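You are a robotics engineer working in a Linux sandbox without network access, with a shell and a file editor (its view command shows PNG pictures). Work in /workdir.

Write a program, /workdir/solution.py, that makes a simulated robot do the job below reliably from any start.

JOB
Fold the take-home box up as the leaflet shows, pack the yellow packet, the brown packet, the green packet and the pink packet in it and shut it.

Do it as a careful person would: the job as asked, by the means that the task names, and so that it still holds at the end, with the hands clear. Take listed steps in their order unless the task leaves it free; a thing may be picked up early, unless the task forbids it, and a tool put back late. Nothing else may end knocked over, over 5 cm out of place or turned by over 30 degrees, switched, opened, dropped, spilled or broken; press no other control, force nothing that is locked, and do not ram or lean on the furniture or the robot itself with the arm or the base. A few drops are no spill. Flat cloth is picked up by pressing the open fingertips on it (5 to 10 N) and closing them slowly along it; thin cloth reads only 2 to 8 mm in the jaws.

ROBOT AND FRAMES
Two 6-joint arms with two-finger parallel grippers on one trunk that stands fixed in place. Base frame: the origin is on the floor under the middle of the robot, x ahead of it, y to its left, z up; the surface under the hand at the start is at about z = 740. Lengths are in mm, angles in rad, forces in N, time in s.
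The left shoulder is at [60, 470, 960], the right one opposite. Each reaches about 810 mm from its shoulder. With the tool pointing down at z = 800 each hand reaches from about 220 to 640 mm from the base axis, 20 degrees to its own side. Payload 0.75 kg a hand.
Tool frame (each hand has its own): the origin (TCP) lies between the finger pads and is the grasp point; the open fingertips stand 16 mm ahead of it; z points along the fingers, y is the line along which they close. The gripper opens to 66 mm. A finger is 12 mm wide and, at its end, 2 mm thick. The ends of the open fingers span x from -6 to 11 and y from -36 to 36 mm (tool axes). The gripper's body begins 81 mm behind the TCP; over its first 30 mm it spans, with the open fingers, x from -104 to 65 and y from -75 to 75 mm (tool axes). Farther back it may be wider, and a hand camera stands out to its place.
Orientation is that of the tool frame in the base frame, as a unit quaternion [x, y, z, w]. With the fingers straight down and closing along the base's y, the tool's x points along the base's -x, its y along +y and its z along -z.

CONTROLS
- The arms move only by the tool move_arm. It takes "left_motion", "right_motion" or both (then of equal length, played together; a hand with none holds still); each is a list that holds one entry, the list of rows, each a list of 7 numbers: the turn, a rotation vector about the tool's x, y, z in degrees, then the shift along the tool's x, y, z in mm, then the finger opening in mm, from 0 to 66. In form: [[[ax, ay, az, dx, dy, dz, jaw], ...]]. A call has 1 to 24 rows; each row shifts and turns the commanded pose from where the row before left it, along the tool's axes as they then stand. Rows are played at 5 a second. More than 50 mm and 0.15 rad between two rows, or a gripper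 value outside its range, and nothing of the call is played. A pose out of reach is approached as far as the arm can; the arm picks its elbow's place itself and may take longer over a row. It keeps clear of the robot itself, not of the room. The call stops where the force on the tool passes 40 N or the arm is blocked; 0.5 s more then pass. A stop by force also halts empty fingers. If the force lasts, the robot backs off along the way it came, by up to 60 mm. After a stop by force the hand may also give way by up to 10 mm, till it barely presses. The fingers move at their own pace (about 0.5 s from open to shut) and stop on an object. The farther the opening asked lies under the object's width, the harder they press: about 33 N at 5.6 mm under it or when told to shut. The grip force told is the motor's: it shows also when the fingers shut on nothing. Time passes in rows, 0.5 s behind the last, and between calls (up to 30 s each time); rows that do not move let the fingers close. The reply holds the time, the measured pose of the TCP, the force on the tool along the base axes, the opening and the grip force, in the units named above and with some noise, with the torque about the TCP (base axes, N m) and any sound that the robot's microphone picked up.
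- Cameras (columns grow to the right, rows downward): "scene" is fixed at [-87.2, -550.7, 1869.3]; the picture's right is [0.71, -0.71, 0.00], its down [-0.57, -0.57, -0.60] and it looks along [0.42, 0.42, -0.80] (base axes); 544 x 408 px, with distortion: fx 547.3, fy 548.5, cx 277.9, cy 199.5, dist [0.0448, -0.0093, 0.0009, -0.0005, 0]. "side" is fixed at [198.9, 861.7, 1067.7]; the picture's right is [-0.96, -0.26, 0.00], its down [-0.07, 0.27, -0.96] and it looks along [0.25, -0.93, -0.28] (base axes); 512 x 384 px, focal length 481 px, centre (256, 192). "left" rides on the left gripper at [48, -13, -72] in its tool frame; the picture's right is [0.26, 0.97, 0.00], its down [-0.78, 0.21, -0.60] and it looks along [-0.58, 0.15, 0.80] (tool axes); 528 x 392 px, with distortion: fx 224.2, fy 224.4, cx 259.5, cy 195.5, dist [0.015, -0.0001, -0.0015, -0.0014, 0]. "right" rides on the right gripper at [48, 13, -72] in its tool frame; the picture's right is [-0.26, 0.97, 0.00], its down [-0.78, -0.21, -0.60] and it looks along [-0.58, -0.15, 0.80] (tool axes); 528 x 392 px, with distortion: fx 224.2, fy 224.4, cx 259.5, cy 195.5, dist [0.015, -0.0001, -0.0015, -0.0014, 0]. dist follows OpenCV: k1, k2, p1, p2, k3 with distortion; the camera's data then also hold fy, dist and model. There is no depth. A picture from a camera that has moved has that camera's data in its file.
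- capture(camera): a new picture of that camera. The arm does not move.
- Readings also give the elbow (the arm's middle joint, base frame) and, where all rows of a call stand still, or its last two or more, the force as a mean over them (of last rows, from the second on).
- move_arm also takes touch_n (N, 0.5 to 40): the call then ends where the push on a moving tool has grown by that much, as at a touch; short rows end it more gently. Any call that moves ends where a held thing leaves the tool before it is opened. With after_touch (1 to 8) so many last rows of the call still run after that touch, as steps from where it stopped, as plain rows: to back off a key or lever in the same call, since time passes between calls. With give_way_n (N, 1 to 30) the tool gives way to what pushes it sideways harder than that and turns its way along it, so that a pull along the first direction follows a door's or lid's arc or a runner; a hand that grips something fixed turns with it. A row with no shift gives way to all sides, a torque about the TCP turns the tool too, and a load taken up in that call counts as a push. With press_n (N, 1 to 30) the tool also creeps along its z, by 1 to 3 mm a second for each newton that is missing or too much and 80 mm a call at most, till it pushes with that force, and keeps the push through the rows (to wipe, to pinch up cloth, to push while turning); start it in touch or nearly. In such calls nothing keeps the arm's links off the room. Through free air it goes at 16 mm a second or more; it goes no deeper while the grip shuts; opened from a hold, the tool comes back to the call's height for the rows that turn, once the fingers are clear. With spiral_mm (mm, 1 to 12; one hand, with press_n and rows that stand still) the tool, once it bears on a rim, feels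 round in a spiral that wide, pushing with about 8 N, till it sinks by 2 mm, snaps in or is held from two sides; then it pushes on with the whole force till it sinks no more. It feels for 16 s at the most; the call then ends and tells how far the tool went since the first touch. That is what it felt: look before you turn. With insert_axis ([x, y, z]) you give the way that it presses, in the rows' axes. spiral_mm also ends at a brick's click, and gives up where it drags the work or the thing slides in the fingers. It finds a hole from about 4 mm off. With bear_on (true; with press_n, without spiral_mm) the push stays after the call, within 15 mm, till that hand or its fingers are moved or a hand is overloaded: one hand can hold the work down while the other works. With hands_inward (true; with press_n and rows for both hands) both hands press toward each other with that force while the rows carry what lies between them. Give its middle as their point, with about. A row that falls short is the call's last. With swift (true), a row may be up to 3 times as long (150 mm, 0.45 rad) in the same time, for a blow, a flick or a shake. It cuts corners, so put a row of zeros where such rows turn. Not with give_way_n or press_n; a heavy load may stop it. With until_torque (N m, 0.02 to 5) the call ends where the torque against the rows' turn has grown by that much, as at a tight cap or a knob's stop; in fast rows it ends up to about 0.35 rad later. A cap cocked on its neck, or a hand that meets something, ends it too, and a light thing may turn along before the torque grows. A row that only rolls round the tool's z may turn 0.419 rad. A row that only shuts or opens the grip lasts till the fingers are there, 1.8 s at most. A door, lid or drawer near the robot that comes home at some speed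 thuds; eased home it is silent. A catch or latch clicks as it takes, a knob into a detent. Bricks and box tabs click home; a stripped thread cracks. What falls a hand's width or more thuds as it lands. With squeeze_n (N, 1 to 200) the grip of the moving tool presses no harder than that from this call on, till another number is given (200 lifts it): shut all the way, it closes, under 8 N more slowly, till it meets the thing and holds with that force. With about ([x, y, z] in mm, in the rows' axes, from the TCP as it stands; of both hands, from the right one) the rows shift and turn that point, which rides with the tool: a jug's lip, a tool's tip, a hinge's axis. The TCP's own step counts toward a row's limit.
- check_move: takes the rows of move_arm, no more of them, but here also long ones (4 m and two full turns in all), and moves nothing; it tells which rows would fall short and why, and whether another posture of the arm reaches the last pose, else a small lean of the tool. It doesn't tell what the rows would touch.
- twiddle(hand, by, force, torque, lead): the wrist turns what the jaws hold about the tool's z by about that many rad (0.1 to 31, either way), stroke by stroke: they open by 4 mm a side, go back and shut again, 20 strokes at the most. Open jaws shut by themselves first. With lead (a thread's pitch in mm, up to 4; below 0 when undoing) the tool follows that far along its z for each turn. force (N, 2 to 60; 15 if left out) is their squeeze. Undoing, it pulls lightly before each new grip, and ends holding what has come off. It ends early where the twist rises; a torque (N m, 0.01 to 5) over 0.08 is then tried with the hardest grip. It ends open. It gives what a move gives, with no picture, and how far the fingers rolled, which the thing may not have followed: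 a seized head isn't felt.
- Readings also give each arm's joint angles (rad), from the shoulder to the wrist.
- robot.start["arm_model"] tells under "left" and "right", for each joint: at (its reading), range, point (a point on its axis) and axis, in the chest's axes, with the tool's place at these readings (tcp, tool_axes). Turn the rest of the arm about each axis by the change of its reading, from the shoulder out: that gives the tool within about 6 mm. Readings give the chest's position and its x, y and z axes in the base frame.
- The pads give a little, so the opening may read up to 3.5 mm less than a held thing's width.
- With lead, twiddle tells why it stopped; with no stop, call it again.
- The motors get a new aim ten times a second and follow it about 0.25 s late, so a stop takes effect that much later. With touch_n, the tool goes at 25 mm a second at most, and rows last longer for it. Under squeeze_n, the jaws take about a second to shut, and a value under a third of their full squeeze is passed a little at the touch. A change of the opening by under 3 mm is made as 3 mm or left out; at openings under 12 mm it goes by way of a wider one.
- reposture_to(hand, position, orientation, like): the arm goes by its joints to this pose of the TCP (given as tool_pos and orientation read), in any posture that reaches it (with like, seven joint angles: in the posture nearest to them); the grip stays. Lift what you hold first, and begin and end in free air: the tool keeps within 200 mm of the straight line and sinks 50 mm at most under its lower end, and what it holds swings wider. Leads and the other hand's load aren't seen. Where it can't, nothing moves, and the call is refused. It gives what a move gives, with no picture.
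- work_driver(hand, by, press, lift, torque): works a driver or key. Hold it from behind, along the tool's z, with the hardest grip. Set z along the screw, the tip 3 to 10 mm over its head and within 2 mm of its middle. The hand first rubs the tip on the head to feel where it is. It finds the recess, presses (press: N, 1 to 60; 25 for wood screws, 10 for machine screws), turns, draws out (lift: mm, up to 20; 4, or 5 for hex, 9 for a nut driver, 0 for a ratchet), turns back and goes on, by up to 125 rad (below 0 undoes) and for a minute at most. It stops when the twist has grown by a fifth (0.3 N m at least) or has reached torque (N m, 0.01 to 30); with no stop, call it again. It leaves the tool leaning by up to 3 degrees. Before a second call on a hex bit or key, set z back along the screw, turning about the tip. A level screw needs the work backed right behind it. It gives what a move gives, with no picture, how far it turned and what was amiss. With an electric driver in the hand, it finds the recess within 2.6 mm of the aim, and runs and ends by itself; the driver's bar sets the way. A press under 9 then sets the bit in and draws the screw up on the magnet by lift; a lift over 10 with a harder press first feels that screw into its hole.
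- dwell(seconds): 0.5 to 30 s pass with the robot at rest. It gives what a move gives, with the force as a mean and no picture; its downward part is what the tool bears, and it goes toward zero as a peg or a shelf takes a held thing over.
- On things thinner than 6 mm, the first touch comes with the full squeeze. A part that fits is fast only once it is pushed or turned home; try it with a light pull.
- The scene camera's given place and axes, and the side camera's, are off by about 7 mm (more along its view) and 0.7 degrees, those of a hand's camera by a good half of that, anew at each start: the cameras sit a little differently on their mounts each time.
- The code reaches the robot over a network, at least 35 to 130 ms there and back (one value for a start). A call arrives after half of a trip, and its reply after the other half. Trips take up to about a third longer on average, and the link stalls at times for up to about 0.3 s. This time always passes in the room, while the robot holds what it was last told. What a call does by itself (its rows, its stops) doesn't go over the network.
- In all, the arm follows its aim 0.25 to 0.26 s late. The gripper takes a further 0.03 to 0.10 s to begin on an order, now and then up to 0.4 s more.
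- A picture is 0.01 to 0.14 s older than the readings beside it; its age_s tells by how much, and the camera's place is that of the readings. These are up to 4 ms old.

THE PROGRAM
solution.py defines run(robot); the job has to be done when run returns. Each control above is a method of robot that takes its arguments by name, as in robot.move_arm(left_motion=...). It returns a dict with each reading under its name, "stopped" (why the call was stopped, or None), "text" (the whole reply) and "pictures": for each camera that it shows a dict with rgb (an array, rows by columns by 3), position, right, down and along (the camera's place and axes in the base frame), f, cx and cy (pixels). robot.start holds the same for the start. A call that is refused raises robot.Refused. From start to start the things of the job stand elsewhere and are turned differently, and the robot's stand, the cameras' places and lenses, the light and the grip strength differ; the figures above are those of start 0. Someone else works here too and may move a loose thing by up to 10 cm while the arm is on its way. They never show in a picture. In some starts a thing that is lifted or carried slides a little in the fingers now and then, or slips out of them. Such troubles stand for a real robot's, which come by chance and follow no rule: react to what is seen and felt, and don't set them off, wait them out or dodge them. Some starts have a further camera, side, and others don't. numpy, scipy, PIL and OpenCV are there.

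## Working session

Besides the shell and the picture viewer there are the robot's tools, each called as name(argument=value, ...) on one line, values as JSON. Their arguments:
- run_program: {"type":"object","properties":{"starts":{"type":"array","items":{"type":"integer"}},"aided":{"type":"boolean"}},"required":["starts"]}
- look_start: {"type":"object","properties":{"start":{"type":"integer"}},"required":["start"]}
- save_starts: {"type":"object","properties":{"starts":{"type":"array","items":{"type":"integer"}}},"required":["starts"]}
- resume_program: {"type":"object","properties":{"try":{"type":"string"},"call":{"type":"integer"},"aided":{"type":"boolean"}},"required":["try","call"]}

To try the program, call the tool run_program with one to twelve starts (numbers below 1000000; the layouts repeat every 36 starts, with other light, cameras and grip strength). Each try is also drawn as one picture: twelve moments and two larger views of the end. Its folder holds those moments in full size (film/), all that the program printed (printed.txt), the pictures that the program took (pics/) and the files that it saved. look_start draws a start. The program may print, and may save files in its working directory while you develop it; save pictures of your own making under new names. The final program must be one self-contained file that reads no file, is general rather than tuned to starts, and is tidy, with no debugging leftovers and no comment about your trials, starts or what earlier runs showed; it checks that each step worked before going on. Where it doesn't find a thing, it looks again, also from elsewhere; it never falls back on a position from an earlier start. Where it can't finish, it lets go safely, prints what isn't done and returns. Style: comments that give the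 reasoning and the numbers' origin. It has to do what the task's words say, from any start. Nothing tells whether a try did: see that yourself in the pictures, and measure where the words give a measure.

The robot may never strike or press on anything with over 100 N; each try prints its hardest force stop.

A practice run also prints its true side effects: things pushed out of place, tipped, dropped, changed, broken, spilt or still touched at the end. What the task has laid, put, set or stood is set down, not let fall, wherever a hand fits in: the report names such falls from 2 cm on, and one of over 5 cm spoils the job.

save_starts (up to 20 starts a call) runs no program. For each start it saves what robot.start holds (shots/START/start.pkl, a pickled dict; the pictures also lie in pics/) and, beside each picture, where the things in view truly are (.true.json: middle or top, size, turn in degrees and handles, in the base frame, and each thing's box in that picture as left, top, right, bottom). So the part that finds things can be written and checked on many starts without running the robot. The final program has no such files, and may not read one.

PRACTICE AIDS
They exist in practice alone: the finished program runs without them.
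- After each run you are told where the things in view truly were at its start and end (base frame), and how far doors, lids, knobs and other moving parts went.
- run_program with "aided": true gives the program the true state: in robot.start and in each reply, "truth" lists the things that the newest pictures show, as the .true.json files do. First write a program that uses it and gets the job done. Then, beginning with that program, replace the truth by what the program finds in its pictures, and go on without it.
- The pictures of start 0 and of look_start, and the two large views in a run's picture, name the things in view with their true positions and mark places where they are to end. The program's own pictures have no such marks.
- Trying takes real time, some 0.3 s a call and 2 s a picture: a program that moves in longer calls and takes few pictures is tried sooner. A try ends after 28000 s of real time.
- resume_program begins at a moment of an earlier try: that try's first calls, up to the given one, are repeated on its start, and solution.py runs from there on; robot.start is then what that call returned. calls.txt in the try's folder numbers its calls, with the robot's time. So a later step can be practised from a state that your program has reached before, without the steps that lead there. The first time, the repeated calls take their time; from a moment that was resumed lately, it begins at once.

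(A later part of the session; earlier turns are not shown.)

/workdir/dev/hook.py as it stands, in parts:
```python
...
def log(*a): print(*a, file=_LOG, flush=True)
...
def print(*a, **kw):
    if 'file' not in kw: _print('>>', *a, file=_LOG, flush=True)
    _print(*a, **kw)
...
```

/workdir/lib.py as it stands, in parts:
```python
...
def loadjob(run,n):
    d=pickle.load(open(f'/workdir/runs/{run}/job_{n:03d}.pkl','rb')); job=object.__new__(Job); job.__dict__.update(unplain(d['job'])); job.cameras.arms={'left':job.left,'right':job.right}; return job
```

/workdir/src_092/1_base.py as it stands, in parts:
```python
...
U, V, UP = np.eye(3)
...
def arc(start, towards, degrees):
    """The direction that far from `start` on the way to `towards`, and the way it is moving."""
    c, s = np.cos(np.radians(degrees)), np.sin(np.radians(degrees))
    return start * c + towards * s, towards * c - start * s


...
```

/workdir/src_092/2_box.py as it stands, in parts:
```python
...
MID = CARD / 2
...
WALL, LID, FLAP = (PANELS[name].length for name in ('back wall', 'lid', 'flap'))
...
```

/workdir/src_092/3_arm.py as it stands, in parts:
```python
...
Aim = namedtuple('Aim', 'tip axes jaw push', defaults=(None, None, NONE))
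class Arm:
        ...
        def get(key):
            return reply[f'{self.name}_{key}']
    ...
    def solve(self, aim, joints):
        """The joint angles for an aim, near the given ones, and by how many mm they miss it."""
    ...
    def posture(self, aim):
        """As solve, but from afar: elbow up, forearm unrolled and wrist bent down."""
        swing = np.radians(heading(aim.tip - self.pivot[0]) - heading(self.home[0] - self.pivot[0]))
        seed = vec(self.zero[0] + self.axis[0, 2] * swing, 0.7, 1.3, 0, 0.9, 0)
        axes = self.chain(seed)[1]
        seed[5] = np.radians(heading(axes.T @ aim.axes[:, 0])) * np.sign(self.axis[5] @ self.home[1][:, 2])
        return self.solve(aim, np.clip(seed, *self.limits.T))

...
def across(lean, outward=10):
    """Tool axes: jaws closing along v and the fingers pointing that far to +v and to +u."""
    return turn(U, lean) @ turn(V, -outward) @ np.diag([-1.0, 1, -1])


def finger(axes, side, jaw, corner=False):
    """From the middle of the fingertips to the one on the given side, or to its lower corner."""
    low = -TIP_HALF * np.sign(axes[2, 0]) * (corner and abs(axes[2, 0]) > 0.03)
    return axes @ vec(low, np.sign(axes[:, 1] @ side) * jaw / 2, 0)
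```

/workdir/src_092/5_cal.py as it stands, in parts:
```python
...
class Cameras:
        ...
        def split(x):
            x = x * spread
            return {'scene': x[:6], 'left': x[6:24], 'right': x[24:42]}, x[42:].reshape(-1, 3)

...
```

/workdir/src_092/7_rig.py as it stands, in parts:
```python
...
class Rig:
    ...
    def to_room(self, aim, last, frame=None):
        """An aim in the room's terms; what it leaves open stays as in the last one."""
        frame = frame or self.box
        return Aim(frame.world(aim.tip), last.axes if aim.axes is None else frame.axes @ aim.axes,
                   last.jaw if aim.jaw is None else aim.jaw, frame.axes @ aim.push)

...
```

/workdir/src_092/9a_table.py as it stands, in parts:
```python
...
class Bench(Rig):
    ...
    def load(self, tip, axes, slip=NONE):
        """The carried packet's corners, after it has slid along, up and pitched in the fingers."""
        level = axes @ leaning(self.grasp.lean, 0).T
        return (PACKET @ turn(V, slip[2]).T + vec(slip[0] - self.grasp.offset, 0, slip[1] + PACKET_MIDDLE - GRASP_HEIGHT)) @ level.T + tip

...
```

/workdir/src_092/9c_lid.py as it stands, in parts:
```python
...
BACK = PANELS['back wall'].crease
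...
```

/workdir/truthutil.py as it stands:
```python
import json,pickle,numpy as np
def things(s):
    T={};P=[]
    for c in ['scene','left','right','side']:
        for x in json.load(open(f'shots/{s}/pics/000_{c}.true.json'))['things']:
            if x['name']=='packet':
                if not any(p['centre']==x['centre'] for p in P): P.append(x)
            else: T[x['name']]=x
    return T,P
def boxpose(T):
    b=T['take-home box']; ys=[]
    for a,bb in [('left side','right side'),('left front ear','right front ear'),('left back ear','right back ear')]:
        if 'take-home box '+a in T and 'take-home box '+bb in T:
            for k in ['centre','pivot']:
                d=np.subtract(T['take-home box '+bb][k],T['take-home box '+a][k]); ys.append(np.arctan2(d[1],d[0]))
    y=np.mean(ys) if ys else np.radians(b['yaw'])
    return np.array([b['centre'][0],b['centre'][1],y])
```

```bash
cd /workdir && awk '/STEP call 29|STEP call 30/{f=1} f' runs/094_start155/log.txt | head -75 | cut -c1-330
```

```text
STEP call 292 t510 slide the tray into reach | T[372 1 2] ns=90 nfe=90 nbe=86 fs=90 ffe=90 fbe=85 fw=89 wt=90 iw=89
   293  516 shift:2038           L[0 32 5]d[-0 1 -1]F[-1 0 13]w0 R[1 -82 71]d[1 1 1]F[-1 -1 2]w31 T[372 1 2] ns=90 nfe=90 nbe=86 fs=90 ffe=90 fbe=85 fw=89 wt=90 iw=89 
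   294  518 shift:2039           L[0 32 5]d[-0 1 -1]F[-2 0 12]w0 R[-0 -82 30]d[-0 1 0]F[1 2 2]w31 T[372 1 2] ns=90 nfe=90 nbe=86 fs=90 ffe=90 fbe=85 fw=89 wt=90 iw=89 
   295  519 shift:2040           L[1 33 5]d[1 1 -1]F[-2 0 13]w0 R[1 -84 30]d[1 -1 0]F[-0 -1 10]w8 T[372 2 2] ns=90 nfe=90 nbe=86 fs=90 ffe=90 fbe=85 fw=90 wt=91 iw=90 
   296  521 stand_by:1384        L[2 33 105]d[2 2 -5]F[-1 1 -3]w0 R[0 -83 30]d[0 -0 0]F[-1 -0 11]w8 T[372 2 2] ns=90 nfe=90 nbe=86 fs=90 ffe=90 fbe=85 fw=90 wt=91 iw=90 
   297  524 stand_by:1387        R[1 -83 31]d[1 0 1]F[-0 -1 9]w8 T[372 2 2] ns=90 nfe=90 nbe=86 fs=90 ffe=90 fbe=85 fw=90 wt=91 iw=90 
   298  526 shift:2043           R[1 -82 30]d[1 1 0]F[3 5 -0]w8 T[388 -73 1] ns=90 nfe=90 nbe=86 fs=90 ffe=90 fbe=85 fw=89 wt=91 iw=90 
   299  528 shift:2044           R[1 -82 30]d[1 1 -0]F[4 3 -2]w26 T[388 -74 1] ns=90 nfe=90 nbe=86 fs=90 ffe=90 fbe=85 fw=89 wt=90 iw=89 
   300  529 hover:1392           R[-1 -83 72]d[-1 -0 -3]F[-1 -1 -3]w26 T[388 -74 1] ns=90 nfe=90 nbe=86 fs=90 ffe=90 fbe=85 fw=89 wt=90 iw=89 
   301  533 hover:1394           R[-1 -73 133]d[-1 1 -2]F[5 2 -2]w66 T[388 -74 1] ns=90 nfe=90 nbe=86 fs=90 ffe=90 fbe=85 fw=89 wt=90 iw=89 
  LOOK 304 q=0.77 cpu0.2 [387.9 -71.8 0.8] err[-0.1 2.2 -0.1] ns=90 nfe=90 nbe=83(86) fs=90 ffe=90 fbe=83 fw=90 wt=84(90) iw=95(89) 
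  PACKET 304 yellow [243 -249 90] 0.77 err[2 3 1] z12 tilt0
  PACKET 304 brown [625 -150 14] 0.29 err[0 0 -2] z12 tilt0
  PACKET 304 green [467 -215 13] 0.31 err[1 1 -2] z12 tilt0
  PACKET 304 pink [530 -239 10] 0.00 err[64 -23 -5] z12 tilt0
STEP call 304 t533 stand the back wall up | T[388 -74 1] ns=90 nfe=90 nbe=86 fs=90 ffe=90 fbe=85 fw=89 wt=90 iw=89
   305  536 hold:1128            R[-2 24 97]d[-2 0 1]F[-3 -4 2]w0 T[388 -74 1] ns=90 nfe=90 nbe=86 fs=90 ffe=90 fbe=85 fw=89 wt=90 iw=89 
   306  537 hold:1129            R[1 25 18]d[1 1 0]F[-3 -2 3]w0 T[388 -74 1] ns=90 nfe=90 nbe=86 fs=90 ffe=90 fbe=85 fw=89 wt=90 iw=89 
   307  539 hold:1130            R[1 25 6]d[1 1 0]F[4 4 23]w0 T[388 -74 1] ns=90 nfe=90 nbe=86 fs=90 ffe=90 fbe=85 fw=89 wt=90 iw=89 
   308  541 hover:1394           L[-0 294 135]d[-0 -0 1]F[-3 2 -0]w64 R[-0 24 6]d[-0 0 -0]F[6 5 22]w0 T[388 -74 1] ns=90 nfe=90 nbe=86 fs=90 ffe=90 fbe=85 fw=89 wt=90 iw=89 
  LOOK 310 q=0.78 cpu0.1 [388.2 -72.6 0.9] err[0.2 1.4 -0.0] ns=90 nfe=90 nbe=83(86) fs=90 ffe=90 fbe=83 fw=90 wt=84(90) iw=95(89) 
  PACKET 310 yellow [241 -245 88] 0.97 err[-0 7 -1] z12 tilt0
  PACKET 310 brown [620 -151 26] 0.35 err[-5 -1 10] z12 tilt0
  PACKET 310 green [323 -344 40] 0.00 err[82 -92 -49] z12 tilt0
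  PACKET 310 pink [622 -296 164] 0.73 err[2 6 -4] z12 tilt0
   311  546 prise:1742           L[6 303 79]d[1 -0 1]F[1 -1 3]w64 R[0 25 6]d[1 -0 0]F[5 7 20]w0 T[388 -74 1] ns=90 nbe=86 fs=90 ffe=90 fbe=85 fw=89 wt=90 iw=89 
   312  547 prise:1743           L[4 304 18]d[-1 -0 -0]F[1 -1 2]w64 R[0 25 6]d[1 -0 0]F[5 6 20]w0 T[388 -74 1] ns=90 nbe=86 fs=90 fbe=85 fw=89 wt=90 iw=89 
   313  549 prise:1744           L[3 307 7]d[-2 3 -1]F[-2 1 12]w64 R[-0 24 6]d[0 -0 -0]F[5 6 19]w0 T[387 -74 1] ns=90 nbe=86 fs=90 fbe=85 fw=89 wt=90 iw=89 
   314  550 prise:1754           L[5 296 8]d[-0 -0 1]F[-5 10 6]w65 R[-0 24 6]d[0 -0 -0]F[4 4 22]w0 T[387 -74 1] ns=90 nbe=86 fs=90 fbe=85 fw=89 wt=90 iw=89 
   315  551 prise:1755           L[5 294 8]d[1 -2 1]F[-4 18 8]w66 R[0 24 6]d[0 -1 0]F[-0 -5 25]w0 T[387 -75 1] ns=90 nbe=86 fs=90 fbe=85 fw=89 wt=90 iw=89 
   316  555 prise:1760           L[4 253 140]d[-0 -4 -0]F[2 4 -2]w64 R[-0 24 6]d[-0 -1 0]F[0 -3 22]w0 T[387 -75 1] ns=90 nbe=86 fs=90 fbe=85 fw=89 wt=90 iw=89 bw=13 l=24 fl=2 
   317  557 prise:1769           L[4 252 140]d[-1 -5 1]F[2 3 -2]w64 R[-0 24 6]d[-0 -1 0]F[1 -2 22]w0 T[387 -75 1] ns=90 nbe=86 fs=90 fbe=85 fw=89 wt=90 iw=89 bw=13 l=25 fl=2 
   318  559 prise:1771           L[4 252 141]d[-1 -5 2]F[-0 2 -2]w64 R[-0 24 6]d[-0 -1 0]F[2 -3 21]w0 T[387 -75 1] ns=90 nbe=86 fs=90 ffe=90 fbe=85 fw=89 wt=90 iw=89 bw=13 fl=2 
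   319  561 prise:1772           L[4 281 65]d[-1 -9 4]F[1 -2 2]w64 R[-1 24 6]d[-1 -1 0]F[1 -3 21]w0 T[387 -75 1] ns=90 nbe=86 fs=90 fbe=85 fw=89 wt=90 iw=89 l=6 fl=1 
   320  562 prise:1773           L[6 306 50]d[1 -0 2]F[0 -2 2]w64 R[-1 24 6]d[-1 -1 0]F[-1 -1 22]w0 T[387 -75 1] ns=90 nbe=86 fs=90 fbe=85 fw=89 wt=90 iw=89 l=6 fl=1 
   321  563 hover:1392           L[6 306 73]d[1 0 -2]F[-1 1 -3]w64 R[-1 24 6]d[-0 -1 0]F[0 -0 22]w0 T[387 -75 1] ns=90 nbe=86 fs=90 ffe=90 fbe=85 fw=89 wt=90 iw=89 fl=1 
   322  567 hover:1394           L[1 304 172]d[1 0 -1]F[4 -2 -1]w64 R[-1 24 6]d[-1 -1 0]F[0 -0 22]w0 T[387 -75 1] ns=90 nfe=90 nbe=86 fs=90 ffe=90 fbe=85 fw=89 wt=90 iw=89 
  LOOK 324 q=0.76 cpu1.5 [387.7 -74.0 0.8] err[0.7 1.0 0.2] ns=90 nfe=90 nbe=83(86) fs=90 ffe=90 fbe=83 fw=90 wt=84(90) iw=95(89) bw=2 l=4? 
  PACKET 324 yellow [241 -244 88] 0.97 err[0 8 -1] z12 tilt0
  PACKET 324 brown [617 -141 8] 0.24 err[-8 9 -8] z12 tilt0
  PACKET 324 green [314 -360 49] 0.00 err[73 -108 -40] z12 tilt0
  PACKET 324 pink [632 -279 135] 0.45 err[12 23 -33] z12 tilt0
STEP call 324 t567 stand the back wall up | T[387 -75 1] ns=90 nfe=90 nbe=86 fs=90 ffe=90 fbe=85 fw=89 wt=90 iw=89 fl=1
     !! 325 None ['left hand out of reach, approached as far as the arm can: row 19 (row 19: joint 6 at its end (1 is at the shoulder); short by 5.0 mm and 0.105 rad)']
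   325  573 pull_lid:2145        L[-4 315 102]d[-4 -4 25]F[-3 1 1]w61 R[-0 25 6]d[-1 -1 1]F[-1 1 22]w0 T[387 -75 1] ns=90 nbe=86 fs=90 ffe=90 fbe=85 fw=89 wt=90 iw=89 fl=1 
   326  574 pull_lid:2145        L[-5 316 101]d[-5 -4 23]F[-3 1 0]w61 R[-0 25 6]d[-1 -1 1]F[0 -1 23]w0 T[387 -75 1] ns=90 nbe=86 fs=90 ffe=90 fbe=85 fw=89 wt=90 iw=89 fl=1 
     !! 327 None ['left hand out of reach, approached as far as the arm can: row 1 (row 1: joint 6 at its end (1 is at the shoulder); short by 15.0 mm and 0.14 rad)']
   327  575 pull_lid:2146        L[-4 315 101]d[-4 -1 74]F[-2 1 0]w61 R[-0 25 6]d[-1 -1 1]F[-0 -1 23]w0 T[387 -75 1] ns=90 nbe=86 fs=90 ffe=90 fbe=85 fw=89 wt=90 iw=89 fl=1 
     !! 328 None ['left hand out of reach, approached as far as the arm can: row 1 (row 1: joint 6 at its end (1 is at the shoulder); short by 24.0 mm and 0.14 rad)']
   328  576 pull_lid:2147        L[-4 314 102]d[-4 48 -26]F[-3 1 2]w61 R[-0 25 6]d[-1 -1 1]F[-1 -0 23]w0 T[387 -75 1] ns=90 nbe=86 fs=90 ffe=90 fbe=85 fw=89 wt=90 iw=89 fl=1 
   329  581 pull_lid:2150        L[-35 49 102]d[-35 -7 -118]F[-3 8 -1]w0 R[0 25 6]d[-0 -1 0]F[3 6 22]w0 T[387 -75 1] ns=90 nfe=90 nbe=86 fs=90 ffe=90 fbe=85 fw=89 wt=90 iw=89 
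   330  585 pull_lid:2152        L[-35 49 102]d[-35 -7 -117]F[-3 6 0]w0 R[0 25 6]d[-0 -1 0]F[3 5 21]w0 T[387 -75 1] ns=90 nfe=90 nbe=86 fs=90 ffe=90 fbe=85 fw=89 wt=90 iw=89 
   331  590 pull_lid:2153        L[0 276 113]d[0 43 -52]F[3 -4 -2]w0 R[1 25 6]d[0 -1 0]F[-1 -0 22]w0 T[387 -75 1] ns=90 nbe=86 fs=90 ffe=90 fbe=85 fw=89 wt=90 iw=90 fl=1 
   332  591 pull_lid:2155        L[1 277 113]d[1 44 -52]F[-0 -0 0]w40 R[1 25 6]d[0 -1 0]F[-1 -1 22]w0 T[387 -75 1] ns=90 nbe=86 fs=90 ffe=90 fbe=85 fw=89 wt=90 iw=90 fl=1 
   333  592 pull_lid:2156        L[-29 285 160]d[-12 20 -39]F[2 -3 -1]w40 R[1 25 6]d[0 -1 0]F[-1 -2 23]w0 T[387 -75 1] ns=90 nfe=90 nbe=86 fs=90 ffe=90 fbe=85 fw=89 wt=90 iw=90 
     !! 334 None ['left hand out of reach, approached as far as the arm can: row 17 (row 17: joint 6 at its end (1 is at the shoulder); short by 2.0 mm and 0.105 rad)']
   334  596 hover:1394           L[-26 271 200]d[-26 12 -80]F[-1 4 0]w52 R[1 25 6]d[0 -1 0]F[-0 1 22]w0 T[387 -75 1] ns=90 nfe=90 nbe=86 fs=90 ffe=90 fbe=85 fw=89 wt=90 iw=90 
   335  599 hover:1394           R[1 25 6]d[0 -1 0]F[-1 -0 24]w0 T[387 -75 1] ns=90 nfe=90 nbe=86 fs=90 ffe=90 fbe=85 fw=89 wt=90 iw=90 
  LOOK 337 q=0.73 cpu2.9 [386.2 -70.8 0.9] err[-0.8 4.2 0.2] ns=90 nfe=90 nbe=83(86) fs=90 ffe=90 fbe=83 fw=90 wt=84(90) iw=95(90) bw=5(0) l=0? 
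  PACKET 337 yellow [241 -244 88] 0.97 err[-0 8 -1] z12 tilt0
  PACKET 337 brown [621 -147 17] 0.63 err[-4 3 1] z12 tilt0
  PACKET 337 green [467 -214 18] 0.11 err[1 2 3] z12 tilt0
  PACKET 337 pink [616 -297 168] 0.97 err[-4 5 0] z12 tilt0
STEP call 337 t599 stand the back wall up | T[387 -75 1] ns=90 nfe=90 nbe=86 fs=90 ffe=90 fbe=85 fw=89 wt=90 iw=90
   338  608 pull_lid:2145        L[3 288 189]d[3 -31 111]F[-0 -0 1]w63 R[2 22 6]d[-0 -2 0]F[0 -1 23]w0 T[387 -75 1] ns=90 nfe=90 nbe=86 fs=90 ffe=90 fbe=85 fw=89 wt=90 iw=90 
     !! 339 None ['left hand out of reach, approached as far as the arm can: row 15 (row 15: joint 4, 6 at its end (1 is at the shoulder); short by 3.0 mm and 0.14 rad)']
   339  611 pull_lid:2145        L[-6 313 96]d[-6 -6 18]F[0 0 -5]w60 R[2 22 6]d[-0 -2 0]F[0 1 23]w0 T[387 -75 1] ns=90 nbe=86 fs=90 ffe=90 fbe=85 fw=89 wt=90 iw=90 fl=1 
     !! 340 None ['left hand out of reach, approached as far as the arm can: row 1 (row 1: joint 4, 6 at its end (1 is at the shoulder); short by 5.0 mm and 0.14 rad)']
   340  612 pull_lid:2146        L[-6 312 96]d[-6 -4 68]F[-2 0 -5]w60 R[2 22 6]d[-0 -2 0]F[0 -0 23]w0 T[387 -75 1] ns=90 nbe=86 fs=90 ffe=90 fbe=85 fw=89 wt=90 iw=90 fl=1 
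     !! 341 None ['left hand out of reach, approached as far as the arm can: row 3 (row 3: joint 4, 6 at its end (1 is at the shoulder); short by 3.0 mm and 0.14 rad)']
   341  613 pull_lid:2147        L[1 284 43]d[1 17 -85]F[-3 3 2]w60 R[2 22 6]d[-0 -2 0]F[1 -1 23]w0 T[387 -75 1] ns=90 nbe=86 fs=90 fbe=85 fw=89 wt=90 iw=90 l=6 fl=1 
     !! 342 None ["left hand out of reach, approached as far as the arm can: row 16 (row 16: the arm would meet the robot's body; short by 25.0 mm and 0.052 rad)"]
   342  617 pull_lid:2150        L[-76 173 27]d[-76 116 -192]F[-1 4 1]w0 R[2 22 6]d[-0 -1 1]F[0 4 23]w0 T[387 -75 1] ns=90 nbe=86 fs=90 fbe=85 fw=89 wt=90 iw=90 l=6 
   343  621 pull_lid:2152        L[-76 172 28]d[-76 116 -191]F[-0 4 2]w0 R[1 21 6]d[-1 -2 0]F[1 3 23]w0 T[387 -75 1] ns=90 nbe=86 fs=90 fbe=85 fw=89 wt=90 iw=90 l=6 
     !! 344 None ['left hand out of reach, approached as far as the arm can: row 19 (row 19: joint 4, 6 at its end (1 is at the shoulder); short by 21.0 mm and 0.052 rad)']
```

```bash
cd /workdir && cat lib.py | head -70; python3 - <<'E'
from lib import *
import pickle
s=pickle.load(open('shots/0/start.pkl','rb'))
print(s['arm_model']['left'])
F=pickle.load(open('runs/094_start155/free.pkl','rb'))
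np.set_printoptions(precision=2,suppress=True)
for f in F:
    if 304<=f['n']<=345: print(f['n'],f['arm'],f['wanted'],f['joints'])
E
```

```text
import glob,pickle,json,time,sys,os
os.environ['OPENBLAS_NUM_THREADS']='1'
for _f in sorted(glob.glob('/workdir/src/*.py')): exec(compile(open(_f).read(),_f,'exec'))
from truthutil import things,boxpose
np.set_printoptions(suppress=True,precision=2,linewidth=200)
def shot(s): return pickle.load(open(f'/workdir/shots/{s}/start.pkl','rb'))
def rgbof(view):
    L=(view.tone+view.white)@np.linalg.inv(np.float32([[1,-0.5,1/3],[0,1,1/3],[-1,-0.5,1/3]]))
    return np.clip(np.exp(L)-6,0,255).astype(np.uint8)
def draw(box,view,z=2,crop=None,label=''):
    im=rgbof(view); im[...,2]=np.where(view.clear<.5,np.maximum(im[...,2],110),im[...,2]); im=cv2.resize(im,None,fx=z,fy=z,interpolation=cv2.INTER_CUBIC)
    if box is not None:
        e=visible_edges(box,view); o,b=edge_offsets(view,e,1.0)
        for p,k in zip(e.pixels,b): cv2.circle(im,tuple(((p+.5)*z).round().astype(int).tolist()),1,(0,255,0) if k>.5 else (255,255,0) if k>.2 else (255,0,0),-1)
    if crop:
        c=np.clip(((view.pixels(box.world(vec(0,60,0))))*z).astype(int)-np.array(crop)//2,0,np.array(im.shape[1::-1])-crop); im=im[c[1]:c[1]+crop[1],c[0]:c[0]+crop[0]]
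    im=np.ascontiguousarray(im if view.camera=='scene' else im[::-1,::-1]); cv2.putText(im,label,(3,14),0,.5,(255,0,0),2); return im
def show(ims,cols,f='/workdir/v/m.png'):
    h=max(i.shape[0] for i in ims); w=max(i.shape[1] for i in ims); W=np.zeros((h*((len(ims)+cols-1)//cols),w*cols,3),np.uint8)
    for k,i in enumerate(ims): W[h*(k//cols):][:i.shape[0],w*(k%cols):][:,:i.shape[1]]=i
    cv2.imwrite(f,W[...,::-1])
from PIL import Image
def short(n): return ''.join(w[0] for w in n.split()) + ('g' if 'wing' in n else 'l' if n == 'flap' else '')
def mkbox(pose,angles): b=Box(*pose); b.angles=np.array(angles,float); return b
import functools
@functools.cache
def picmap(run):
    calls=[int(l.split()[0]) for l in open(f'/workdir/runs/{run}/calls.txt') if l.split()[-1]=='capture']
    pics=sorted((f[:-4] for f in glob.glob(f'/workdir/runs/{run}/pics/*.png') if '/000_' not in f),key=lambda f:int(f.split('/')[-1].split('_')[0]))
    return dict(zip(calls[::-1],pics[::-1]))
def mkview(run,r):
    f=picmap(run)[r['call']]; assert f.endswith(r['camera'])
    p=json.load(open(f+'.json')); p['rgb']=np.array(Image.open(f+'.png').convert('RGB'))
    v=View(r['camera'],p); v.balance(r['white']-v.white); v.position,v.axes,v.told=r['position'],r['axes'],r['told']; return v
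def loadlook(run,n):
    d=pickle.load(open(f'/workdir/runs/{run}/look_{n:03d}.pkl','rb'))
    d['V']=[mkview(run,r) for r in d['views']]; d['P']=mkbox(*d['prior']); d['G']=mkbox(*d['got'])
    if d['truth']: d['T']=mkbox(*d['truth'][:2]); d['T'].fresh=d['truth'][2]
    return d
def cmp(b,T): return ' '.join(f'{short(k)}={b[k]:.0f}'+(('' if abs(b[k]-T[k])<2.5 else f'({T[k]:.0f})'+'*'*int(abs(b[k]-T[k])>7)) if k in T.fresh else '?') for k in NAMES if abs(b[k])>=1 or abs(T[k])>=2)
def unplain(x):
    if type(x) is dict and '__c' in x:
        o = object.__new__(globals()[x['__c']]); o.__dict__.update({k: unplain(v) for k, v in x.items() if k != '__c'}); return o
    if type(x) is dict and '__t' in x: return globals()[x['__t']](*[unplain(v) for v in x['v']])
    if type(x) in (list, tuple): return type(x)(unplain(v) for v in x)
    if type(x) is dict: return {k: unplain(v) for k, v in x.items()}
    return x
def loadjob(run,n):
    d=pickle.load(open(f'/workdir/runs/{run}/job_{n:03d}.pkl','rb')); job=object.__new__(Job); job.__dict__.update(unplain(d['job'])); job.cameras.arms={'left':job.left,'right':job.right}; return job
{'at': [0.97738, 0.6627, 0.0, 0.70773, 0.00087, 1.78634, 0.97546], 'range': [[-3.05433, 3.05433], [-1.81514, 1.22173], [0.0, 0.0], [0.03491, 3.10669], [-3.05433, 3.05433], [-1.8326, 2.19911], [-3.05433, 3.05433]], 'point': [[60.0, 470.0, -48.1], [60.0, 470.0, 0.0], [60.0, 470.0, 0.0], [189.5, 278.1, 199.9], [299.1, 115.6, 239.7], [353.9, 34.3, 259.6], [352.9, 35.6, 154.8]], 'axis': [[0.0, 0.0, -1.0], [0.829, 0.5592, 0.0], [0.0, 0.0, 0.0], [0.829, 0.5592, 0.0], [-0.548, 0.8124, -0.199], [0.8291, 0.5591, -0.0008], [0.0092, -0.0122, 0.9999]], 'slides': [False, False, False, False, False, False, False], 'tcp': [352.1, 36.8, 59.9], 'tool_axes': [[-1.0, 0.0012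, 0.0084], [0.0013, 0.9999, 0.0122], [-0.0084, 0.0122, -0.9999]]}
305 right [0.73 0.53 1.68 0.77 0.68 1.67] [0.74 0.53 1.68 0.76 0.68 1.67]
306 right [0.73 0.7  1.69 0.97 0.56 1.42] [0.73 0.7  1.68 0.96 0.56 1.43]
308 left [0.39 0.17 2.06 0.72 0.79 1.48] [0.39 0.17 2.06 0.72 0.79 1.48]
311 left [0.61 0.23 2.14 0.05 0.43 0.6 ] [0.61 0.23 2.13 0.05 0.44 0.59]
312 left [0.61 0.39 2.16 0.06 0.24 0.59] [0.61 0.39 2.16 0.07 0.25 0.58]
322 left [0.37 0.09 2.02 0.65 0.9  1.56] [0.37 0.09 2.02 0.65 0.9  1.56]
326 left [ 0.31  0.26  2.45 -1.16 -0.6   1.74] [ 0.63  0.07  2.44 -2.25  0.04  3.  ]
327 left [ 0.32  0.45  2.43 -0.93 -0.68  1.48] [ 0.63  0.07  2.44 -2.25  0.04  3.  ]
335 left [ 0.46 -0.    1.64  3.02 -1.25 -1.24] [ 1.08  0.    1.91 -1.12  1.24  2.21]
339 left [ 0.3   0.25  2.46 -1.17 -0.6   1.74] [ 0.62  0.09  2.52 -3.02  0.23  3.04]
340 left [ 0.31  0.45  2.44 -0.94 -0.69  1.47] [ 0.62  0.09  2.52 -3.03  0.23  3.05]
```

```bash
cd /workdir && cat src/9b_fold.py
```

```text
# ------------------------------------------------------------------------------------- folding
# A crease springs back to about 0.57 of the farthest that it was bent, once that was held for
# some seconds; so each is bent well past its place.

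SET = 0.57
YIELD = 245.0                       # N mm at which a new crease gives way, at about 14 degrees
# For each short flap: the angles at which it may rest, and how hard it resists at its edge (N).
# The lid's flap has to stay short of square: springing against the front wall, it holds the lid.
Flap = namedtuple('Flap', 'low best high resistance')
FLAPS = {'far side': Flap(83, 89, 96, 6.0), 'near side': Flap(83, 89, 96, 6.0),
         'far wing': Flap(84, 89, 100, 6.0), 'near wing': Flap(84, 89, 100, 6.0),
         'flap': Flap(48, 57, 67, 6.0)}
Hinge = namedtuple('Hinge', 'point out length')
ON_BASE, ON_LID = (5, -5), (0, 200)     # where the right hand pins the card while a flap is raised


class Folder(Bench):
    def __init__(self, robot):
        super().__init__(robot)
        self.farthest = {}          # how far each short flap has been bent

    def swing(self):
        return self.box['back wall'] + self.box['lid']

    def look(self):
        """Once folded, the back wall never lies quite flat again: pinning the lid tips the tray up."""
        pinned = self.right.holding and self.holds.get('right') == ON_LID
        if pinned and not self.box['base']:
            self.box['base'] = 0.75 * self.swing()      # its weight takes the rest
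            for name in ('back wall', 'lid'):
                self.box[name] = 0
                self.doubts.pop(name, None)
        elif self.box['base'] and not pinned:
            self.box['base'] = 0
            self.expect_lid(4, 15)
        super().look()

    def expect_lid(self, wall, most):
        self.expect('back wall', wall, 0, most)
        self.expect('lid', 6, -6, most / 2)

    def reached(self, arm, hinge):
        """The angle of a flap that the outer finger is pushing, from where that finger is."""
        axes = self.box.axes.T @ arm.pose()[1]
        tip = self.tip(arm) + finger(axes, hinge.out, arm.width) - hinge.point
        return heading([tip @ hinge.out, tip[2]]) + np.degrees(MID / np.hypot(tip @ hinge.out, tip[2]))

    def prise(self, arm, holder, hinge, axes, lift, top):
        """Lift a flap off the table. No finger fits under it, so a fingertip presses on its edge,
        towards the crease, and takes it up by friction; slowly at first, or it slips."""
        point, out, length = hinge
        press = 2.9 * lift          # 1.6 times what friction asks for; more would slide the box
        offset = finger(axes, out, OPEN, corner=True)
        start = point + out * length - UP * MID - offset
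        self.rise(arm, 70)
        self.fly({arm: Aim(start + out * 8 + UP * 70, axes, OPEN)})
        self.go(arm, start + out * 8 + UP * 10, step=25, learn=True)
        self.go(arm, Aim(start + out * 8, push=-UP * 6), step=5)
        felt = UP * np.clip(self.tip(arm)[2] - start[2], -4, 4)      # where the table is

        def at(angle, force):
            along, ahead = arc(out, UP, angle)
            return Aim(point + along * length - ahead * MID - offset + felt,
                       push=ahead * force - along * np.interp(angle, [4, 14], [14, press]))

        down = -UP * (1.5 if out @ (V - U) > 0 else 4)      # going away from its shoulder, it digs in by itself
        arm.lifting = True
        self.go(arm, Aim(start + out * 7 + felt, push=down), Aim(start + felt, push=down - out * 6), step=3, still=0)
        self.play({arm: self.path(arm, *[Aim(start + felt, push=down - out * f) for f in (10, 14)]),
                   holder: self.braced(holder, out * 0.55 * press, 2)})
        arm.lifting = False
        shares = [0, 0.012, 0.024, 0.05, 0.07, 0.11, 0.14, 0.19, 0.24, 0.33, 0.43, 0.52, 0.62, 0.71, 0.81, 0.9]
        forces = lift * np.interp(shares, [0, 0.012, 0.024, 0.05, 0.24, 0.52], [-0.3, 0, 0, 0.2, 0.7, 1])
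        self.go(arm, *[at(top * share, force) for share, force in zip(shares, forces)], still=0)
        for _ in range(4):
            tip = self.tip(arm) + offset - felt - point
            radius = np.hypot(tip @ out, tip[2])
            angle = heading([tip @ out, tip[2]]) + np.degrees(MID / length)
            if angle > top - 4 or radius < length - 10:         # there, or slipped off
                break
            lift += min(2, 0.15 * (top - angle))
            self.go(arm, at(top, lift), still=0)
        self.wait(1)
        if length > LID:            # the whole lid: unless it is let down, it slaps the table
            self.wait(1.5)
            self.go(arm, *[at(angle, 0) for angle in top - np.arange(4, 25, 4)])
        self.play({arm: self.path(arm, self.box.local(arm.aim.tip) + out * 12, start + out * 10 + UP * 40),
                   holder: self.braced(holder, NONE)}, still=0)

    def bend(self, arm, holder, hinge, axes, now, top, resistance):
        """Get a finger behind a lifted flap and push it over to `top`; returns how far it went."""
        point, out, length = hinge
        tilt = np.degrees(np.arcsin(-np.sign(axes[:, 1] @ out) * axes[2, 1])) + 4    # of the inner face
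        face = arc(UP, out, tilt)[0]
        first = np.clip(now - 5, 12, 40) if now < 45 else now - 22

        def at(angle, extra=0.0):
            # First the flap's edge rides on the finger's face, then the fingertip on the flap.
            along, ahead = arc(out, UP, angle)
            steep = angle >= 90 - tilt
            lap = np.interp(angle, [50, 80], [min(length * np.sin(np.radians(first)) - 3, 12), 9])
            jaw = np.interp(angle, [40, 90], [OPEN, 16])
            if now < 45:
                force = resistance * length / (length - lap * steep) * np.clip((angle - first) / 18, 0, 1)
                inward = np.interp(angle, [30, 65], [8, 0])
            else:           # a crease that is already bent is soft up to where it was
                force, inward = resistance * np.clip((angle - now) / (now / SET - now), 0, 1), 0
            tip = point + along * length - ahead * MID - (along if steep else face) * lap
            return Aim(tip - finger(axes, out, jaw, angle < 50), axes, jaw, ahead * (force + extra) - along * inward)

        start = at(first)._replace(push=NONE)
        self.rise(arm, 70)
        self.fly({arm: start._replace(tip=start.tip + out * 9 + UP * 60)})
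        self.go(arm, start.tip + out * 7, step=15, learn=True)
        self.play({arm: self.path(arm, start._replace(push=-out * 2 * (now < 45)), at(first), step=4),
                   holder: self.braced(holder, out * 5, 4)}, still=0)
        slowly = first + vec(2, 5, 9, 14, 20, 27, 34, 41)
        angles = np.r_[slowly, np.arange(slowly[-1] + 13, top - 26, 14), top - 22, top - 16]
        self.go(arm, *[at(angle) for angle in angles if angle <= top - 16])
        # The rest by feel, since the soft arm is either behind or ahead of its aim.
        aim, extra, angle = top - 16, 0.0, self.reached(arm, hinge)
        gain = 0.1
        for _ in range(9):
            lack = top - angle
            if lack < 2.5:
                break
            extra += min(5, gain * lack) * (aim >= top)
            aim = min(aim + 0.8 * lack, top)
            self.go(arm, at(aim, extra))
            angle = self.reached(arm, hinge)
            gain = min(0.8, gain * 2) if top - angle > 0.5 * lack else gain
        self.wait(2)
        angle = self.reached(arm, hinge)
        offset = finger(axes, out, 16)
        back = [point + arc(out, UP, a)[0] * (length - 2) - offset for a in np.linspace(top, min(85, SET * top), 4)]
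        self.play({arm: self.path(arm, *back, back[-1] + out * 8 + UP * 35), holder: self.braced(holder, NONE)},
                  still=0)
        return angle

    def unbend(self, arm, hinge, axes, now, rest):
        """Push a flap that stands too far in outwards. Coming back from q it rests at 1.37 q + 9."""
        point, out, length = hinge

        def at(angle):
            along, ahead = arc(out, UP, angle)
            return Aim(point + along * (length - 9) + ahead * MID - finger(axes, -out, 30), axes, 30,
                       -ahead * np.interp(now - angle, [0, 35], [0, 3]))

        start, last = at(max(now, 90) + 20), (rest - 9) / 1.37
        self.rise(arm, 70)
        self.fly({arm: start._replace(tip=start.tip + UP * 50)})
        self.go(arm, start, step=20, learn=True)
        self.go(arm, *[at(angle) for angle in np.linspace(now, last, 6)])
        self.wait(2)
        self.go(arm, at(now), start, still=0)

    def raise_flap(self, name):
        """Take a side, a wing or the lid's flap a stage nearer to its angle."""
        left, right, flap, panel = self.left, self.right, FLAPS[name], PANELS[name]
        side = name.endswith('side')
        spot, over = (ON_BASE, 20) if side else (ON_LID, 240)
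        if not right.holding:
            self.rise(left, 75)
            self.fly({left: viewing(leaning(40, 90), 0, over + 30, 250)})
        if self.hold(right, *spot, leaning(35, -85) if side else leaning(36, -92), 20):
            self.look()
        now = self.box[name]
        # The push goes through the holding fingertips, or the box would turn about them; the
        # hands then pass each other by a finger's breadth.
        u, v = self.tip(right)[:2] + [0, 17 if now < 10 else 35]
        if name == 'flap':
            point, axes = vec(u, *panel.crease[1:]), across(-12, 15)
        else:
            s = panel.out[0]
            point, axes = vec(panel.crease[0], v, MID), turn(V, 7 * s) @ leaning(30 if s > 0 else 20, 90)
        hinge = Hinge(point, panel.out, panel.length)
        if now < 10:
            self.expect(name, 16, 0, 40)
            self.press(right, 24)
            self.prise(left, right, hinge, axes, YIELD / panel.length, 44)
        elif now < flap.low:
            self.expect(name, flap.best, 10, 115)
            for ear in ('front ear', 'back ear') if side else ():
                ear = name.replace('side', ear)
                self.expect(ear, self.box[ear] or -38, -60, 110)    # the table bends it back
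            top = flap.best / SET
            if now > 45:
                top = min(self.farthest.get(name, now / SET) + (flap.best - now) / SET, 168)
            self.farthest[name] = self.bend(left, right, hinge, axes, now, top, flap.resistance)
        else:
            self.expect(name, flap.best, 30, 125)
            self.unbend(left, hinge, axes, now, flap.best)
        self.watch(left, 40, over, 230, name)

    def fold_ear(self, name):
        """Pinch an ear from above and swing it in about its crease. Pushing wouldn't do, as the
        side that carries it is softer than it is."""
        front = 'front' in name
        arm, holder = (self.right, self.left) if front else (self.left, self.right)
        view = arm, 30, -112 if front else 112, 235, name
        if front and not holder.holding:
            self.stand_by(arm)
        if self.hold(holder, 0, *((45, leaning(33, 90)) if front else (-50, leaning(35, -90))), 12) or name in self.doubts:
            self.watch(*view)
        side = PANELS[PANELS[name].parent]
        up, inward = arc(side.out, UP, 88)
        foot = vec(side.crease[0], *PANELS[name].crease[1:])

        def at(angle, sign):
            along, ahead = arc(PANELS[name].out, inward, angle)
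            return Aim(foot + up * 27 + along * 36, np.c_[np.cross(sign * ahead, -up), sign * ahead, -up])

        # Of the two ways round for the jaws, take the one that keeps the wrist off its stops.
        # Even so it can't follow an ear that is bent far back: the shutting jaws bring that in.
        now = self.box[name]
        angles = np.linspace(max(now, -15), 150, 12)
        sign = min((1, -1), key=lambda s: abs(arm.posture(self.to_room(at(angles.mean(), s), arm.aim))[0][5]))
        start = at(angles[0], sign)._replace(tip=at((now + angles[0]) / 2, sign).tip)
        self.expect(name, 85, -60, 115)
        self.rise(arm, 80)
        self.fly({arm: start._replace(tip=start.tip + UP * 55, jaw=56 if angles[0] < 50 else 36)})
        self.go(arm, start, step=15, learn=True)
        self.go(arm, at(angles[0], sign)._replace(jaw=0), still=3)
        if arm.width > 0.5:
            self.go(arm, *[at(angle, sign) for angle in angles[1:]])
            self.wait(2.5)
            self.go(arm, *[at(angle, sign) for angle in np.linspace(150, 98, 5)[1:]], still=0)
        self.grip(arm, 24)
        self.watch(*view)

    def edge_of(self, name):
        """The middle of a panel's edge, opposite its crease."""
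        return self.box.local(self.box.outlines()[NAMES.index(name)][2:].mean(0))

    def rolled(self):
        return self.box['wall top'] + self.box['inner wall']

    def fold_front(self):
        """Take the front a stage on: off the table, up, or over the ears and home."""
        left, right = self.left, self.right
        if not left.holding:
            self.stand_by(right)
        if self.hold(left, 0, 38, leaning(33, 90), 19 if self.box['front wall'] < 25 else 12):
            self.watch(right, 30, -90, 220, 'front wall')
        wall, rolled = self.box['front wall'], self.rolled()
        edge = self.edge_of('inner wall') - PANELS['front wall'].crease
        hinge = Hinge(PANELS['front wall'].crease, -V, norm(edge))
        if edge[2] < 45 and rolled < 55 or wall < 15:
            self.expect('front wall', 2 if edge[2] < 8 else 45, 0, 75)
            self.expect('inner wall', 8, -3, 30)
            self.box['wall top'] = 8
            if edge[2] < 8:     # pressed on its edge, the front curls at its two weak creases
                self.prise(right, left, Hinge(PANELS['wall top'].crease, -V, 46.6), across(8, 8), 3.3, 52)
            else:
                self.raise_front(hinge)
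            self.watch(right, 30, -90, 220, 'front wall')
            return
        # Let go, the wall springs back to about 50 degrees, unless its tabs are in their slots.
        standing, self.clicks = wall > 80, 0
        self.expect('front wall', 89, 42, 95)
        self.expect('inner wall', 90, 0, 100)
        self.box['wall top'] = 90
        if standing:
            self.fly({right: Aim(vec(0, -76, 70), across(0), 36)})
        else:
            self.roll_front(hinge, heading([-edge[1], edge[2]]), wall, rolled)
        self.lock_front()
        if self.clicks or standing:
            # A press on the wall's top seats the tabs fully.
            self.go(right, Aim(vec(0, -81, 62), across(0), 0), still=2)
            self.go(right, vec(0, -81, 48), Aim(vec(0, -81, 46), push=-UP * 18), step=5, still=2)
        self.watch(right, 30, -55, 220, 'front wall')
        if self.box['front wall'] > 80 and (self.clicks >= 2 or standing):
            self.box.lock()

    def raise_front(self, hinge):
        (point, out, length), axes = hinge, across(14, 15)
        offset, aims = finger(axes, out, OPEN), []
        for angle in range(10, 105, 12):
            (along, ahead), face = arc(out, UP, angle), arc(out, UP, max(angle, 72))[0]
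            aims.append(Aim(point + along * length - ahead * MID - face * np.interp(angle, [10, 60], [11, 20]) - offset,
                            push=ahead * 3 - along * max(0, (60 - angle) / 12)))
        self.fly({self.right: Aim(point + out * (length + 9) + UP * 60 - offset, axes, OPEN)})
        self.go(self.right, point + out * (length + 7) + UP * 4 - offset, step=15, learn=True)
        self.go(self.right, *aims, still=8)
        self.go(self.right, aims[-1].tip + UP * 25 + out * 5, still=0)

    def roll_front(self, hinge, chord, wall, rolled):
        """Stand the front up against the ears and roll its upper part down behind them: the inner
        finger turns it over while the outer one keeps the wall upright."""
        arm, (point, out, length), axes = self.right, hinge, across(42)
        # The inner wall's angle from flat, how far along it the inner finger pushes, the hand's
        # lean, and the opening that keeps the outer finger at the wall, 10 mm under its top. Pushed
        # nearer its edge at first, it would curl away under the finger with the wall still slanting.
        stages = [(90, 15, 42, 43), (105, 18, 42, 46), (120, 21, 44, 49), (135, 24, 45, 46),
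                  (150, 27, 39, 45), (165, 29, 29, 45), (180, 29, 20, 42), (195, 29, 14, 39),
                  (210, 29, 8, 35), (225, 29, 4, 31)]
        if rolled < 55:     # still straight enough for the inner finger to push it up
            jaw, side, radii, first = 43, V, np.linspace(length - 11, 63, 6), chord - 15
        else:               # it passes under the inner finger while the outer one pushes the wall
            jaw, side, radii, first, stages = OPEN, out, [35] * 6, wall - 25, stages[4:]
        aims = []
        for angle, radius in zip(np.linspace(first, 90, 6), radii):
            along, ahead = arc(out, UP, angle)
            tip = point + along * radius - ahead * 3
            opening = np.clip((tip[2] - 6) * 1.5, 0, jaw) if side is V else jaw     # clear of the table
            aims.append(Aim(tip - finger(axes, side, opening), axes, opening,
                            ahead * (4 if side is V else 6) * (angle > first + 15)))
        self.fly({arm: aims[0]._replace(tip=vec(0, aims[0].tip[1] - 15, 105))})
        self.go(arm, aims[0].tip - V * 5, learn=True)
        self.go(arm, *aims[1:])
        aims = []
        for angle, radius, lean, jaw in stages:
            along, ahead = arc(out, UP, angle)
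            crease = point + UP * 43.1 + out * MID + arc(out, UP, min(angle, 180))[0] * 6.7
            push = vec(0, np.interp(angle, [90, 120, 150, 180], [4, 4.5, 2.5, 0]), 8 * ahead[2])
            if rolled >= 55:    # only the outer finger has to push, until the inner one gets there
                push = V * 5 + UP * push[2] * np.clip((angle - 80 - min(rolled, 115)) / 30, 0, 1)
            tip = crease + along * radius - ahead * 2.5
            aims.append(Aim(tip - finger(across(lean), V, jaw), across(lean), jaw, push))
        if rolled >= 55:        # the jaws are quicker than the arm, and mustn't shove the box
            self.go(arm, self.box.local(arm.aim.tip) + out * 4, aims[0], step=3)
        for part in filter(None, (aims[:-6], aims[-6:-3], aims[-3:])):
            self.slide(arm, *part)

    def lock_front(self):
        """Pinch the double wall at its foot, and slide the fingers down it till the tabs click."""
        arm, foot = self.right, vec(0, -82, 10)
        self.slide(arm, Aim(foot + V * 10, across(0), 36), step=4, still=2)
        for jaw in (26, 20, 14, 0):
            self.slide(arm, Aim(foot + V * (max(jaw, 10) / 2 - 6), jaw=jaw), still=2)
        # The tabs may stick on the base. Leaning the hand lifts the inner wall against the outer one.
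        for lean in (8, 12, 16):
            if arm.width < 11.5:    # two layers of card and the ears between them
                break
            for axes in (across(lean), across(0)):
                self.slide(arm, Aim(foot, axes), still=5)
        self.press(self.left, 6)
        self.slide(arm, Aim(foot), still=2, squeeze_n=12)
        for force in (8, 12, 16, 19, 22):
            if self.clicks >= 2 or not 5 < arm.width < 13:
                break
            self.slide(arm, Aim(foot - UP * 2, push=-UP * force))
        self.slide(arm, Aim(self.tip(arm)))
        self.slide(arm, Aim(self.tip(arm), jaw=28), still=2, squeeze_n=200)
        self.rise(arm, 62)

    def shift(self, goal):
        """Slide the tray by its front wall."""
        arm, grip = self.right, vec(0, -83, 30)
        self.rise(arm, 70)
        self.fly({arm: Aim(grip + UP * 40, across(0, 12), 30)})
        self.go(arm, grip, step=20, learn=True)
        self.grip(arm, 0)
        self.stand_by(self.left)
        self.box.pose = goal.copy()
        self.go(arm, Aim(grip, across(0, 12)), step=15, still=2)
        self.grip(arm, 26)
        self.watch(arm, 30, -20, 240)
```

```bash
cd /workdir && cat > t35.py <<'E'
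from lib import *
job=loadjob('094_start155',324); a=job.left; box=job.box
def at(angle, flap, jaw=0, outward=20, low=-45):
    along, ahead = arc(V, UP, angle)
    lean = np.clip(angle + flap - 90, low, 8 if flap else -2)
    axes, (up, inner) = across(lean, outward), arc(V, UP, 90 + lean)
    edge = BACK + along * (WALL + LID) + arc(V, UP, min(angle + flap, 98))[0] * FLAP
    tip = edge - up * min(22, (edge[2] - 7) / up[2]) - inner * MID * (jaw > 0)
    return Aim(tip - finger(axes, V, jaw), axes, jaw)
for flap in (0,55):
  for outward in (20,10,0,-10):
    print('flap',flap,'outward',outward)
    j=None
    for ang,jaw in [(5,60),(20,45),(36,0),(45,0),(55,0),(64,0),(75,0),(85,0),(97,0)][:9 if flap==0 else 6]:
        aim=job.to_room(at(ang,flap,jaw,outward),a.aim)
        j,m=a.posture(aim) if j is None else a.solve(aim,j)
        print('  ',ang,j,round(m,1))
E
python3 t35.py; python3 - <<'E'
from lib import *
import collections
# all learn points with a small or negative wrist bend
for run in sorted(glob.glob('runs/094_*'))[:12]:
    F=pickle.load(open(run+'/free.pkl','rb'))
    L={int(l.split()[0]):l.split()[2] for l in open(run+'/log.txt') if l.startswith('   ') and l.split()[0].isdigit()}
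    print(run[-3:],[(L.get(f['n']),f['arm'][0],round(float(f['joints'][4]),2),round(float(f['joints'][3]),1)) for f in F if f['joints'][4]<0.2 and 'pull_lid' not in L.get(f['n'],'')][:12])
E
```

```text
flap 0 outward 20
   5 [ 0.4   0.46  2.39 -0.85 -0.65  1.48] 0.0
   20 [ 0.43  0.26  2.4  -1.08 -0.53  1.79] 0.0
   36 [ 0.48  0.13  2.35 -1.35 -0.45  2.14] 0.0
   45 [ 0.56  0.08  2.28 -1.57 -0.39  2.43] 0.0
   55 [ 0.69  0.07  2.1  -2.52 -0.37  3.02] 79.9
   64 [ 0.77  0.12  1.91 -2.92 -0.54  3.02] 158.6
   75 [ 0.89  0.23  1.67 -3.02 -0.74  3.02] 191.0
   85 [ 0.98  0.35  1.42 -3.02 -0.92  3.02] 214.4
   97 [ 1.05  0.51  1.17 -3.02 -1.04  3.02] 231.9
flap 0 outward 10
   5 [ 0.33  0.48  2.28  1.8   0.63 -1.26] 0.0
   20 [ 0.36  0.3   2.28  1.57  0.61 -0.95] 0.0
   36 [ 0.41  0.18  2.23  1.38  0.6  -0.66] 0.0
   45 [ 0.48  0.14  2.17  1.25  0.58 -0.45] 0.0
   55 [0.62 0.13 1.98 0.69 0.59 0.18] 0.0
   64 [0.74 0.19 1.77 0.31 0.75 0.59] 0.0
   75 [0.86 0.34 1.44 0.06 1.04 0.85] 0.0
   85 [ 0.95  0.56  1.03 -0.07  1.37  0.94] 0.0
   97 [ 1.01  0.89  0.45 -0.1   1.67  0.96] 0.8
flap 0 outward 0
   5 [ 0.29  0.52  2.15  1.42  0.74 -0.94] 0.0
   20 [ 0.31  0.36  2.14  1.27  0.77 -0.7 ] 0.0
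   36 [ 0.36  0.26  2.1   1.16  0.8  -0.5 ] 0.0
   45 [ 0.42  0.22  2.04  1.09  0.81 -0.34] 0.0
   55 [0.56 0.21 1.85 0.73 0.83 0.12] 0.0
   64 [0.67 0.27 1.64 0.45 0.96 0.46] 0.0
   75 [0.8  0.43 1.3  0.22 1.22 0.73] 0.0
   85 [0.9  0.67 0.84 0.09 1.56 0.87] 0.0
   97 [0.96 0.89 0.45 0.05 1.71 0.93] 15.0
flap 0 outward -10
   5 [ 0.27  0.59  2.    1.16  0.9  -0.73] 0.0
   20 [ 0.29  0.45  2.    1.08  0.96 -0.56] 0.0
   36 [ 0.33  0.35  1.95  1.02  1.   -0.4 ] 0.0
   45 [ 0.39  0.32  1.89  1.    1.02 -0.28] 0.0
   55 [0.51 0.31 1.71 0.74 1.06 0.09] 0.0
   64 [0.62 0.37 1.5  0.54 1.17 0.39] 0.0
   75 [0.75 0.53 1.14 0.34 1.42 0.66] 0.0
   85 [0.84 0.83 0.55 0.23 1.79 0.85] 0.0
   97 [0.9  0.9  0.45 0.2  1.76 0.92] 29.0
flap 55 outward 20
   5 [ 0.58  0.33  2.3  -1.16 -0.22  1.89] 0.0
   20 [ 0.73  0.22  2.12 -0.13  0.36  0.88] 0.0
   36 [ 0.85  0.25  1.87 -0.34  0.84  1.04] 0.0
   45 [ 0.92  0.32  1.67 -0.38  1.08  1.05] 0.0
   55 [ 0.96  0.36  1.52 -0.36  1.19  1.04] 0.0
   64 [ 0.99  0.43  1.36 -0.35  1.29  1.03] 0.0
flap 55 outward 10
   5 [ 0.51  0.36  2.19  1.18  0.36 -0.52] 0.0
   20 [0.65 0.27 2.01 0.2  0.56 0.52] 0.0
   36 [ 0.78  0.3   1.75 -0.13  0.98  0.84] 0.0
   45 [ 0.86  0.38  1.54 -0.2   1.21  0.9 ] 0.0
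   55 [ 0.9   0.43  1.38 -0.2   1.33  0.91] 0.0
   64 [ 0.93  0.5   1.21 -0.19  1.43  0.92] 0.0
flap 55 outward 0
   5 [ 0.45  0.42  2.06  0.93  0.59 -0.31] 0.0
   20 [0.59 0.34 1.89 0.33 0.77 0.37] 0.0
   36 [0.72 0.38 1.62 0.02 1.15 0.7 ] 0.0
   45 [ 0.8   0.46  1.41 -0.06  1.37  0.79] 0.0
   55 [ 0.84  0.51  1.24 -0.06  1.49  0.82] 0.0
   64 [ 0.87  0.59  1.05 -0.05  1.6   0.84] 0.0
flap 55 outward -10
   5 [ 0.41  0.5   1.91  0.81  0.82 -0.22] 0.0
   20 [0.54 0.43 1.75 0.4  1.   0.29] 0.0
   36 [0.67 0.47 1.48 0.13 1.33 0.61] 0.0
   45 [0.74 0.55 1.26 0.05 1.54 0.72] 0.0
   55 [0.78 0.61 1.08 0.06 1.66 0.77] 0.0
   64 [0.82 0.71 0.86 0.07 1.79 0.81] 0.0
145 []
146 [('travel:1500', 'r', 0.19, 0.5)]
147 [('stand_by:1387', 'l', -1.24, 3.0), ('hover:1394', 'l', -0.59, -2.0), ('hover:1394', 'l', -0.87, -2.1), ('lay_lid_back:2174', 'l', -1.22, 3.0), ('hover:1394', 'l', -0.58, -2.0), ('prise:1742', 'l', -1.1, 3.0), ('prise:1743', 'l', -1.0, 3.0), ('hover:1394', 'l', -0.74, -1.9), ('prise:1742', 'l', -1.09, 3.0), ('prise:1743', 'l', -1.0, 3.0), ('hover:1394', 'l', -0.74, -1.9), ('prise:1742', 'l', -1.11, 3.0)]
148 []
149 [('hold:1129', 'r', 0.18, 1.3)]
150 []
151 [('hold:1129', 'r', 0.17, 0.9)]
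152 [('prise:1743', 'l', 0.19, 0.5)]
153 [('hold:1129', 'r', 0.15, 1.0), ('hold:1129', 'r', 0.17, 1.1)]
154 []
155 [('hover:1394', 'l', 0.16, -3.1), ('hover:1394', 'l', 0.17, -3.1), ('hover:1394', 'l', 0.16, -3.0), ('hover:1394', 'l', 0.15, -3.1), ('hover:1394', 'l', 0.15, -3.1)]
156 []
```

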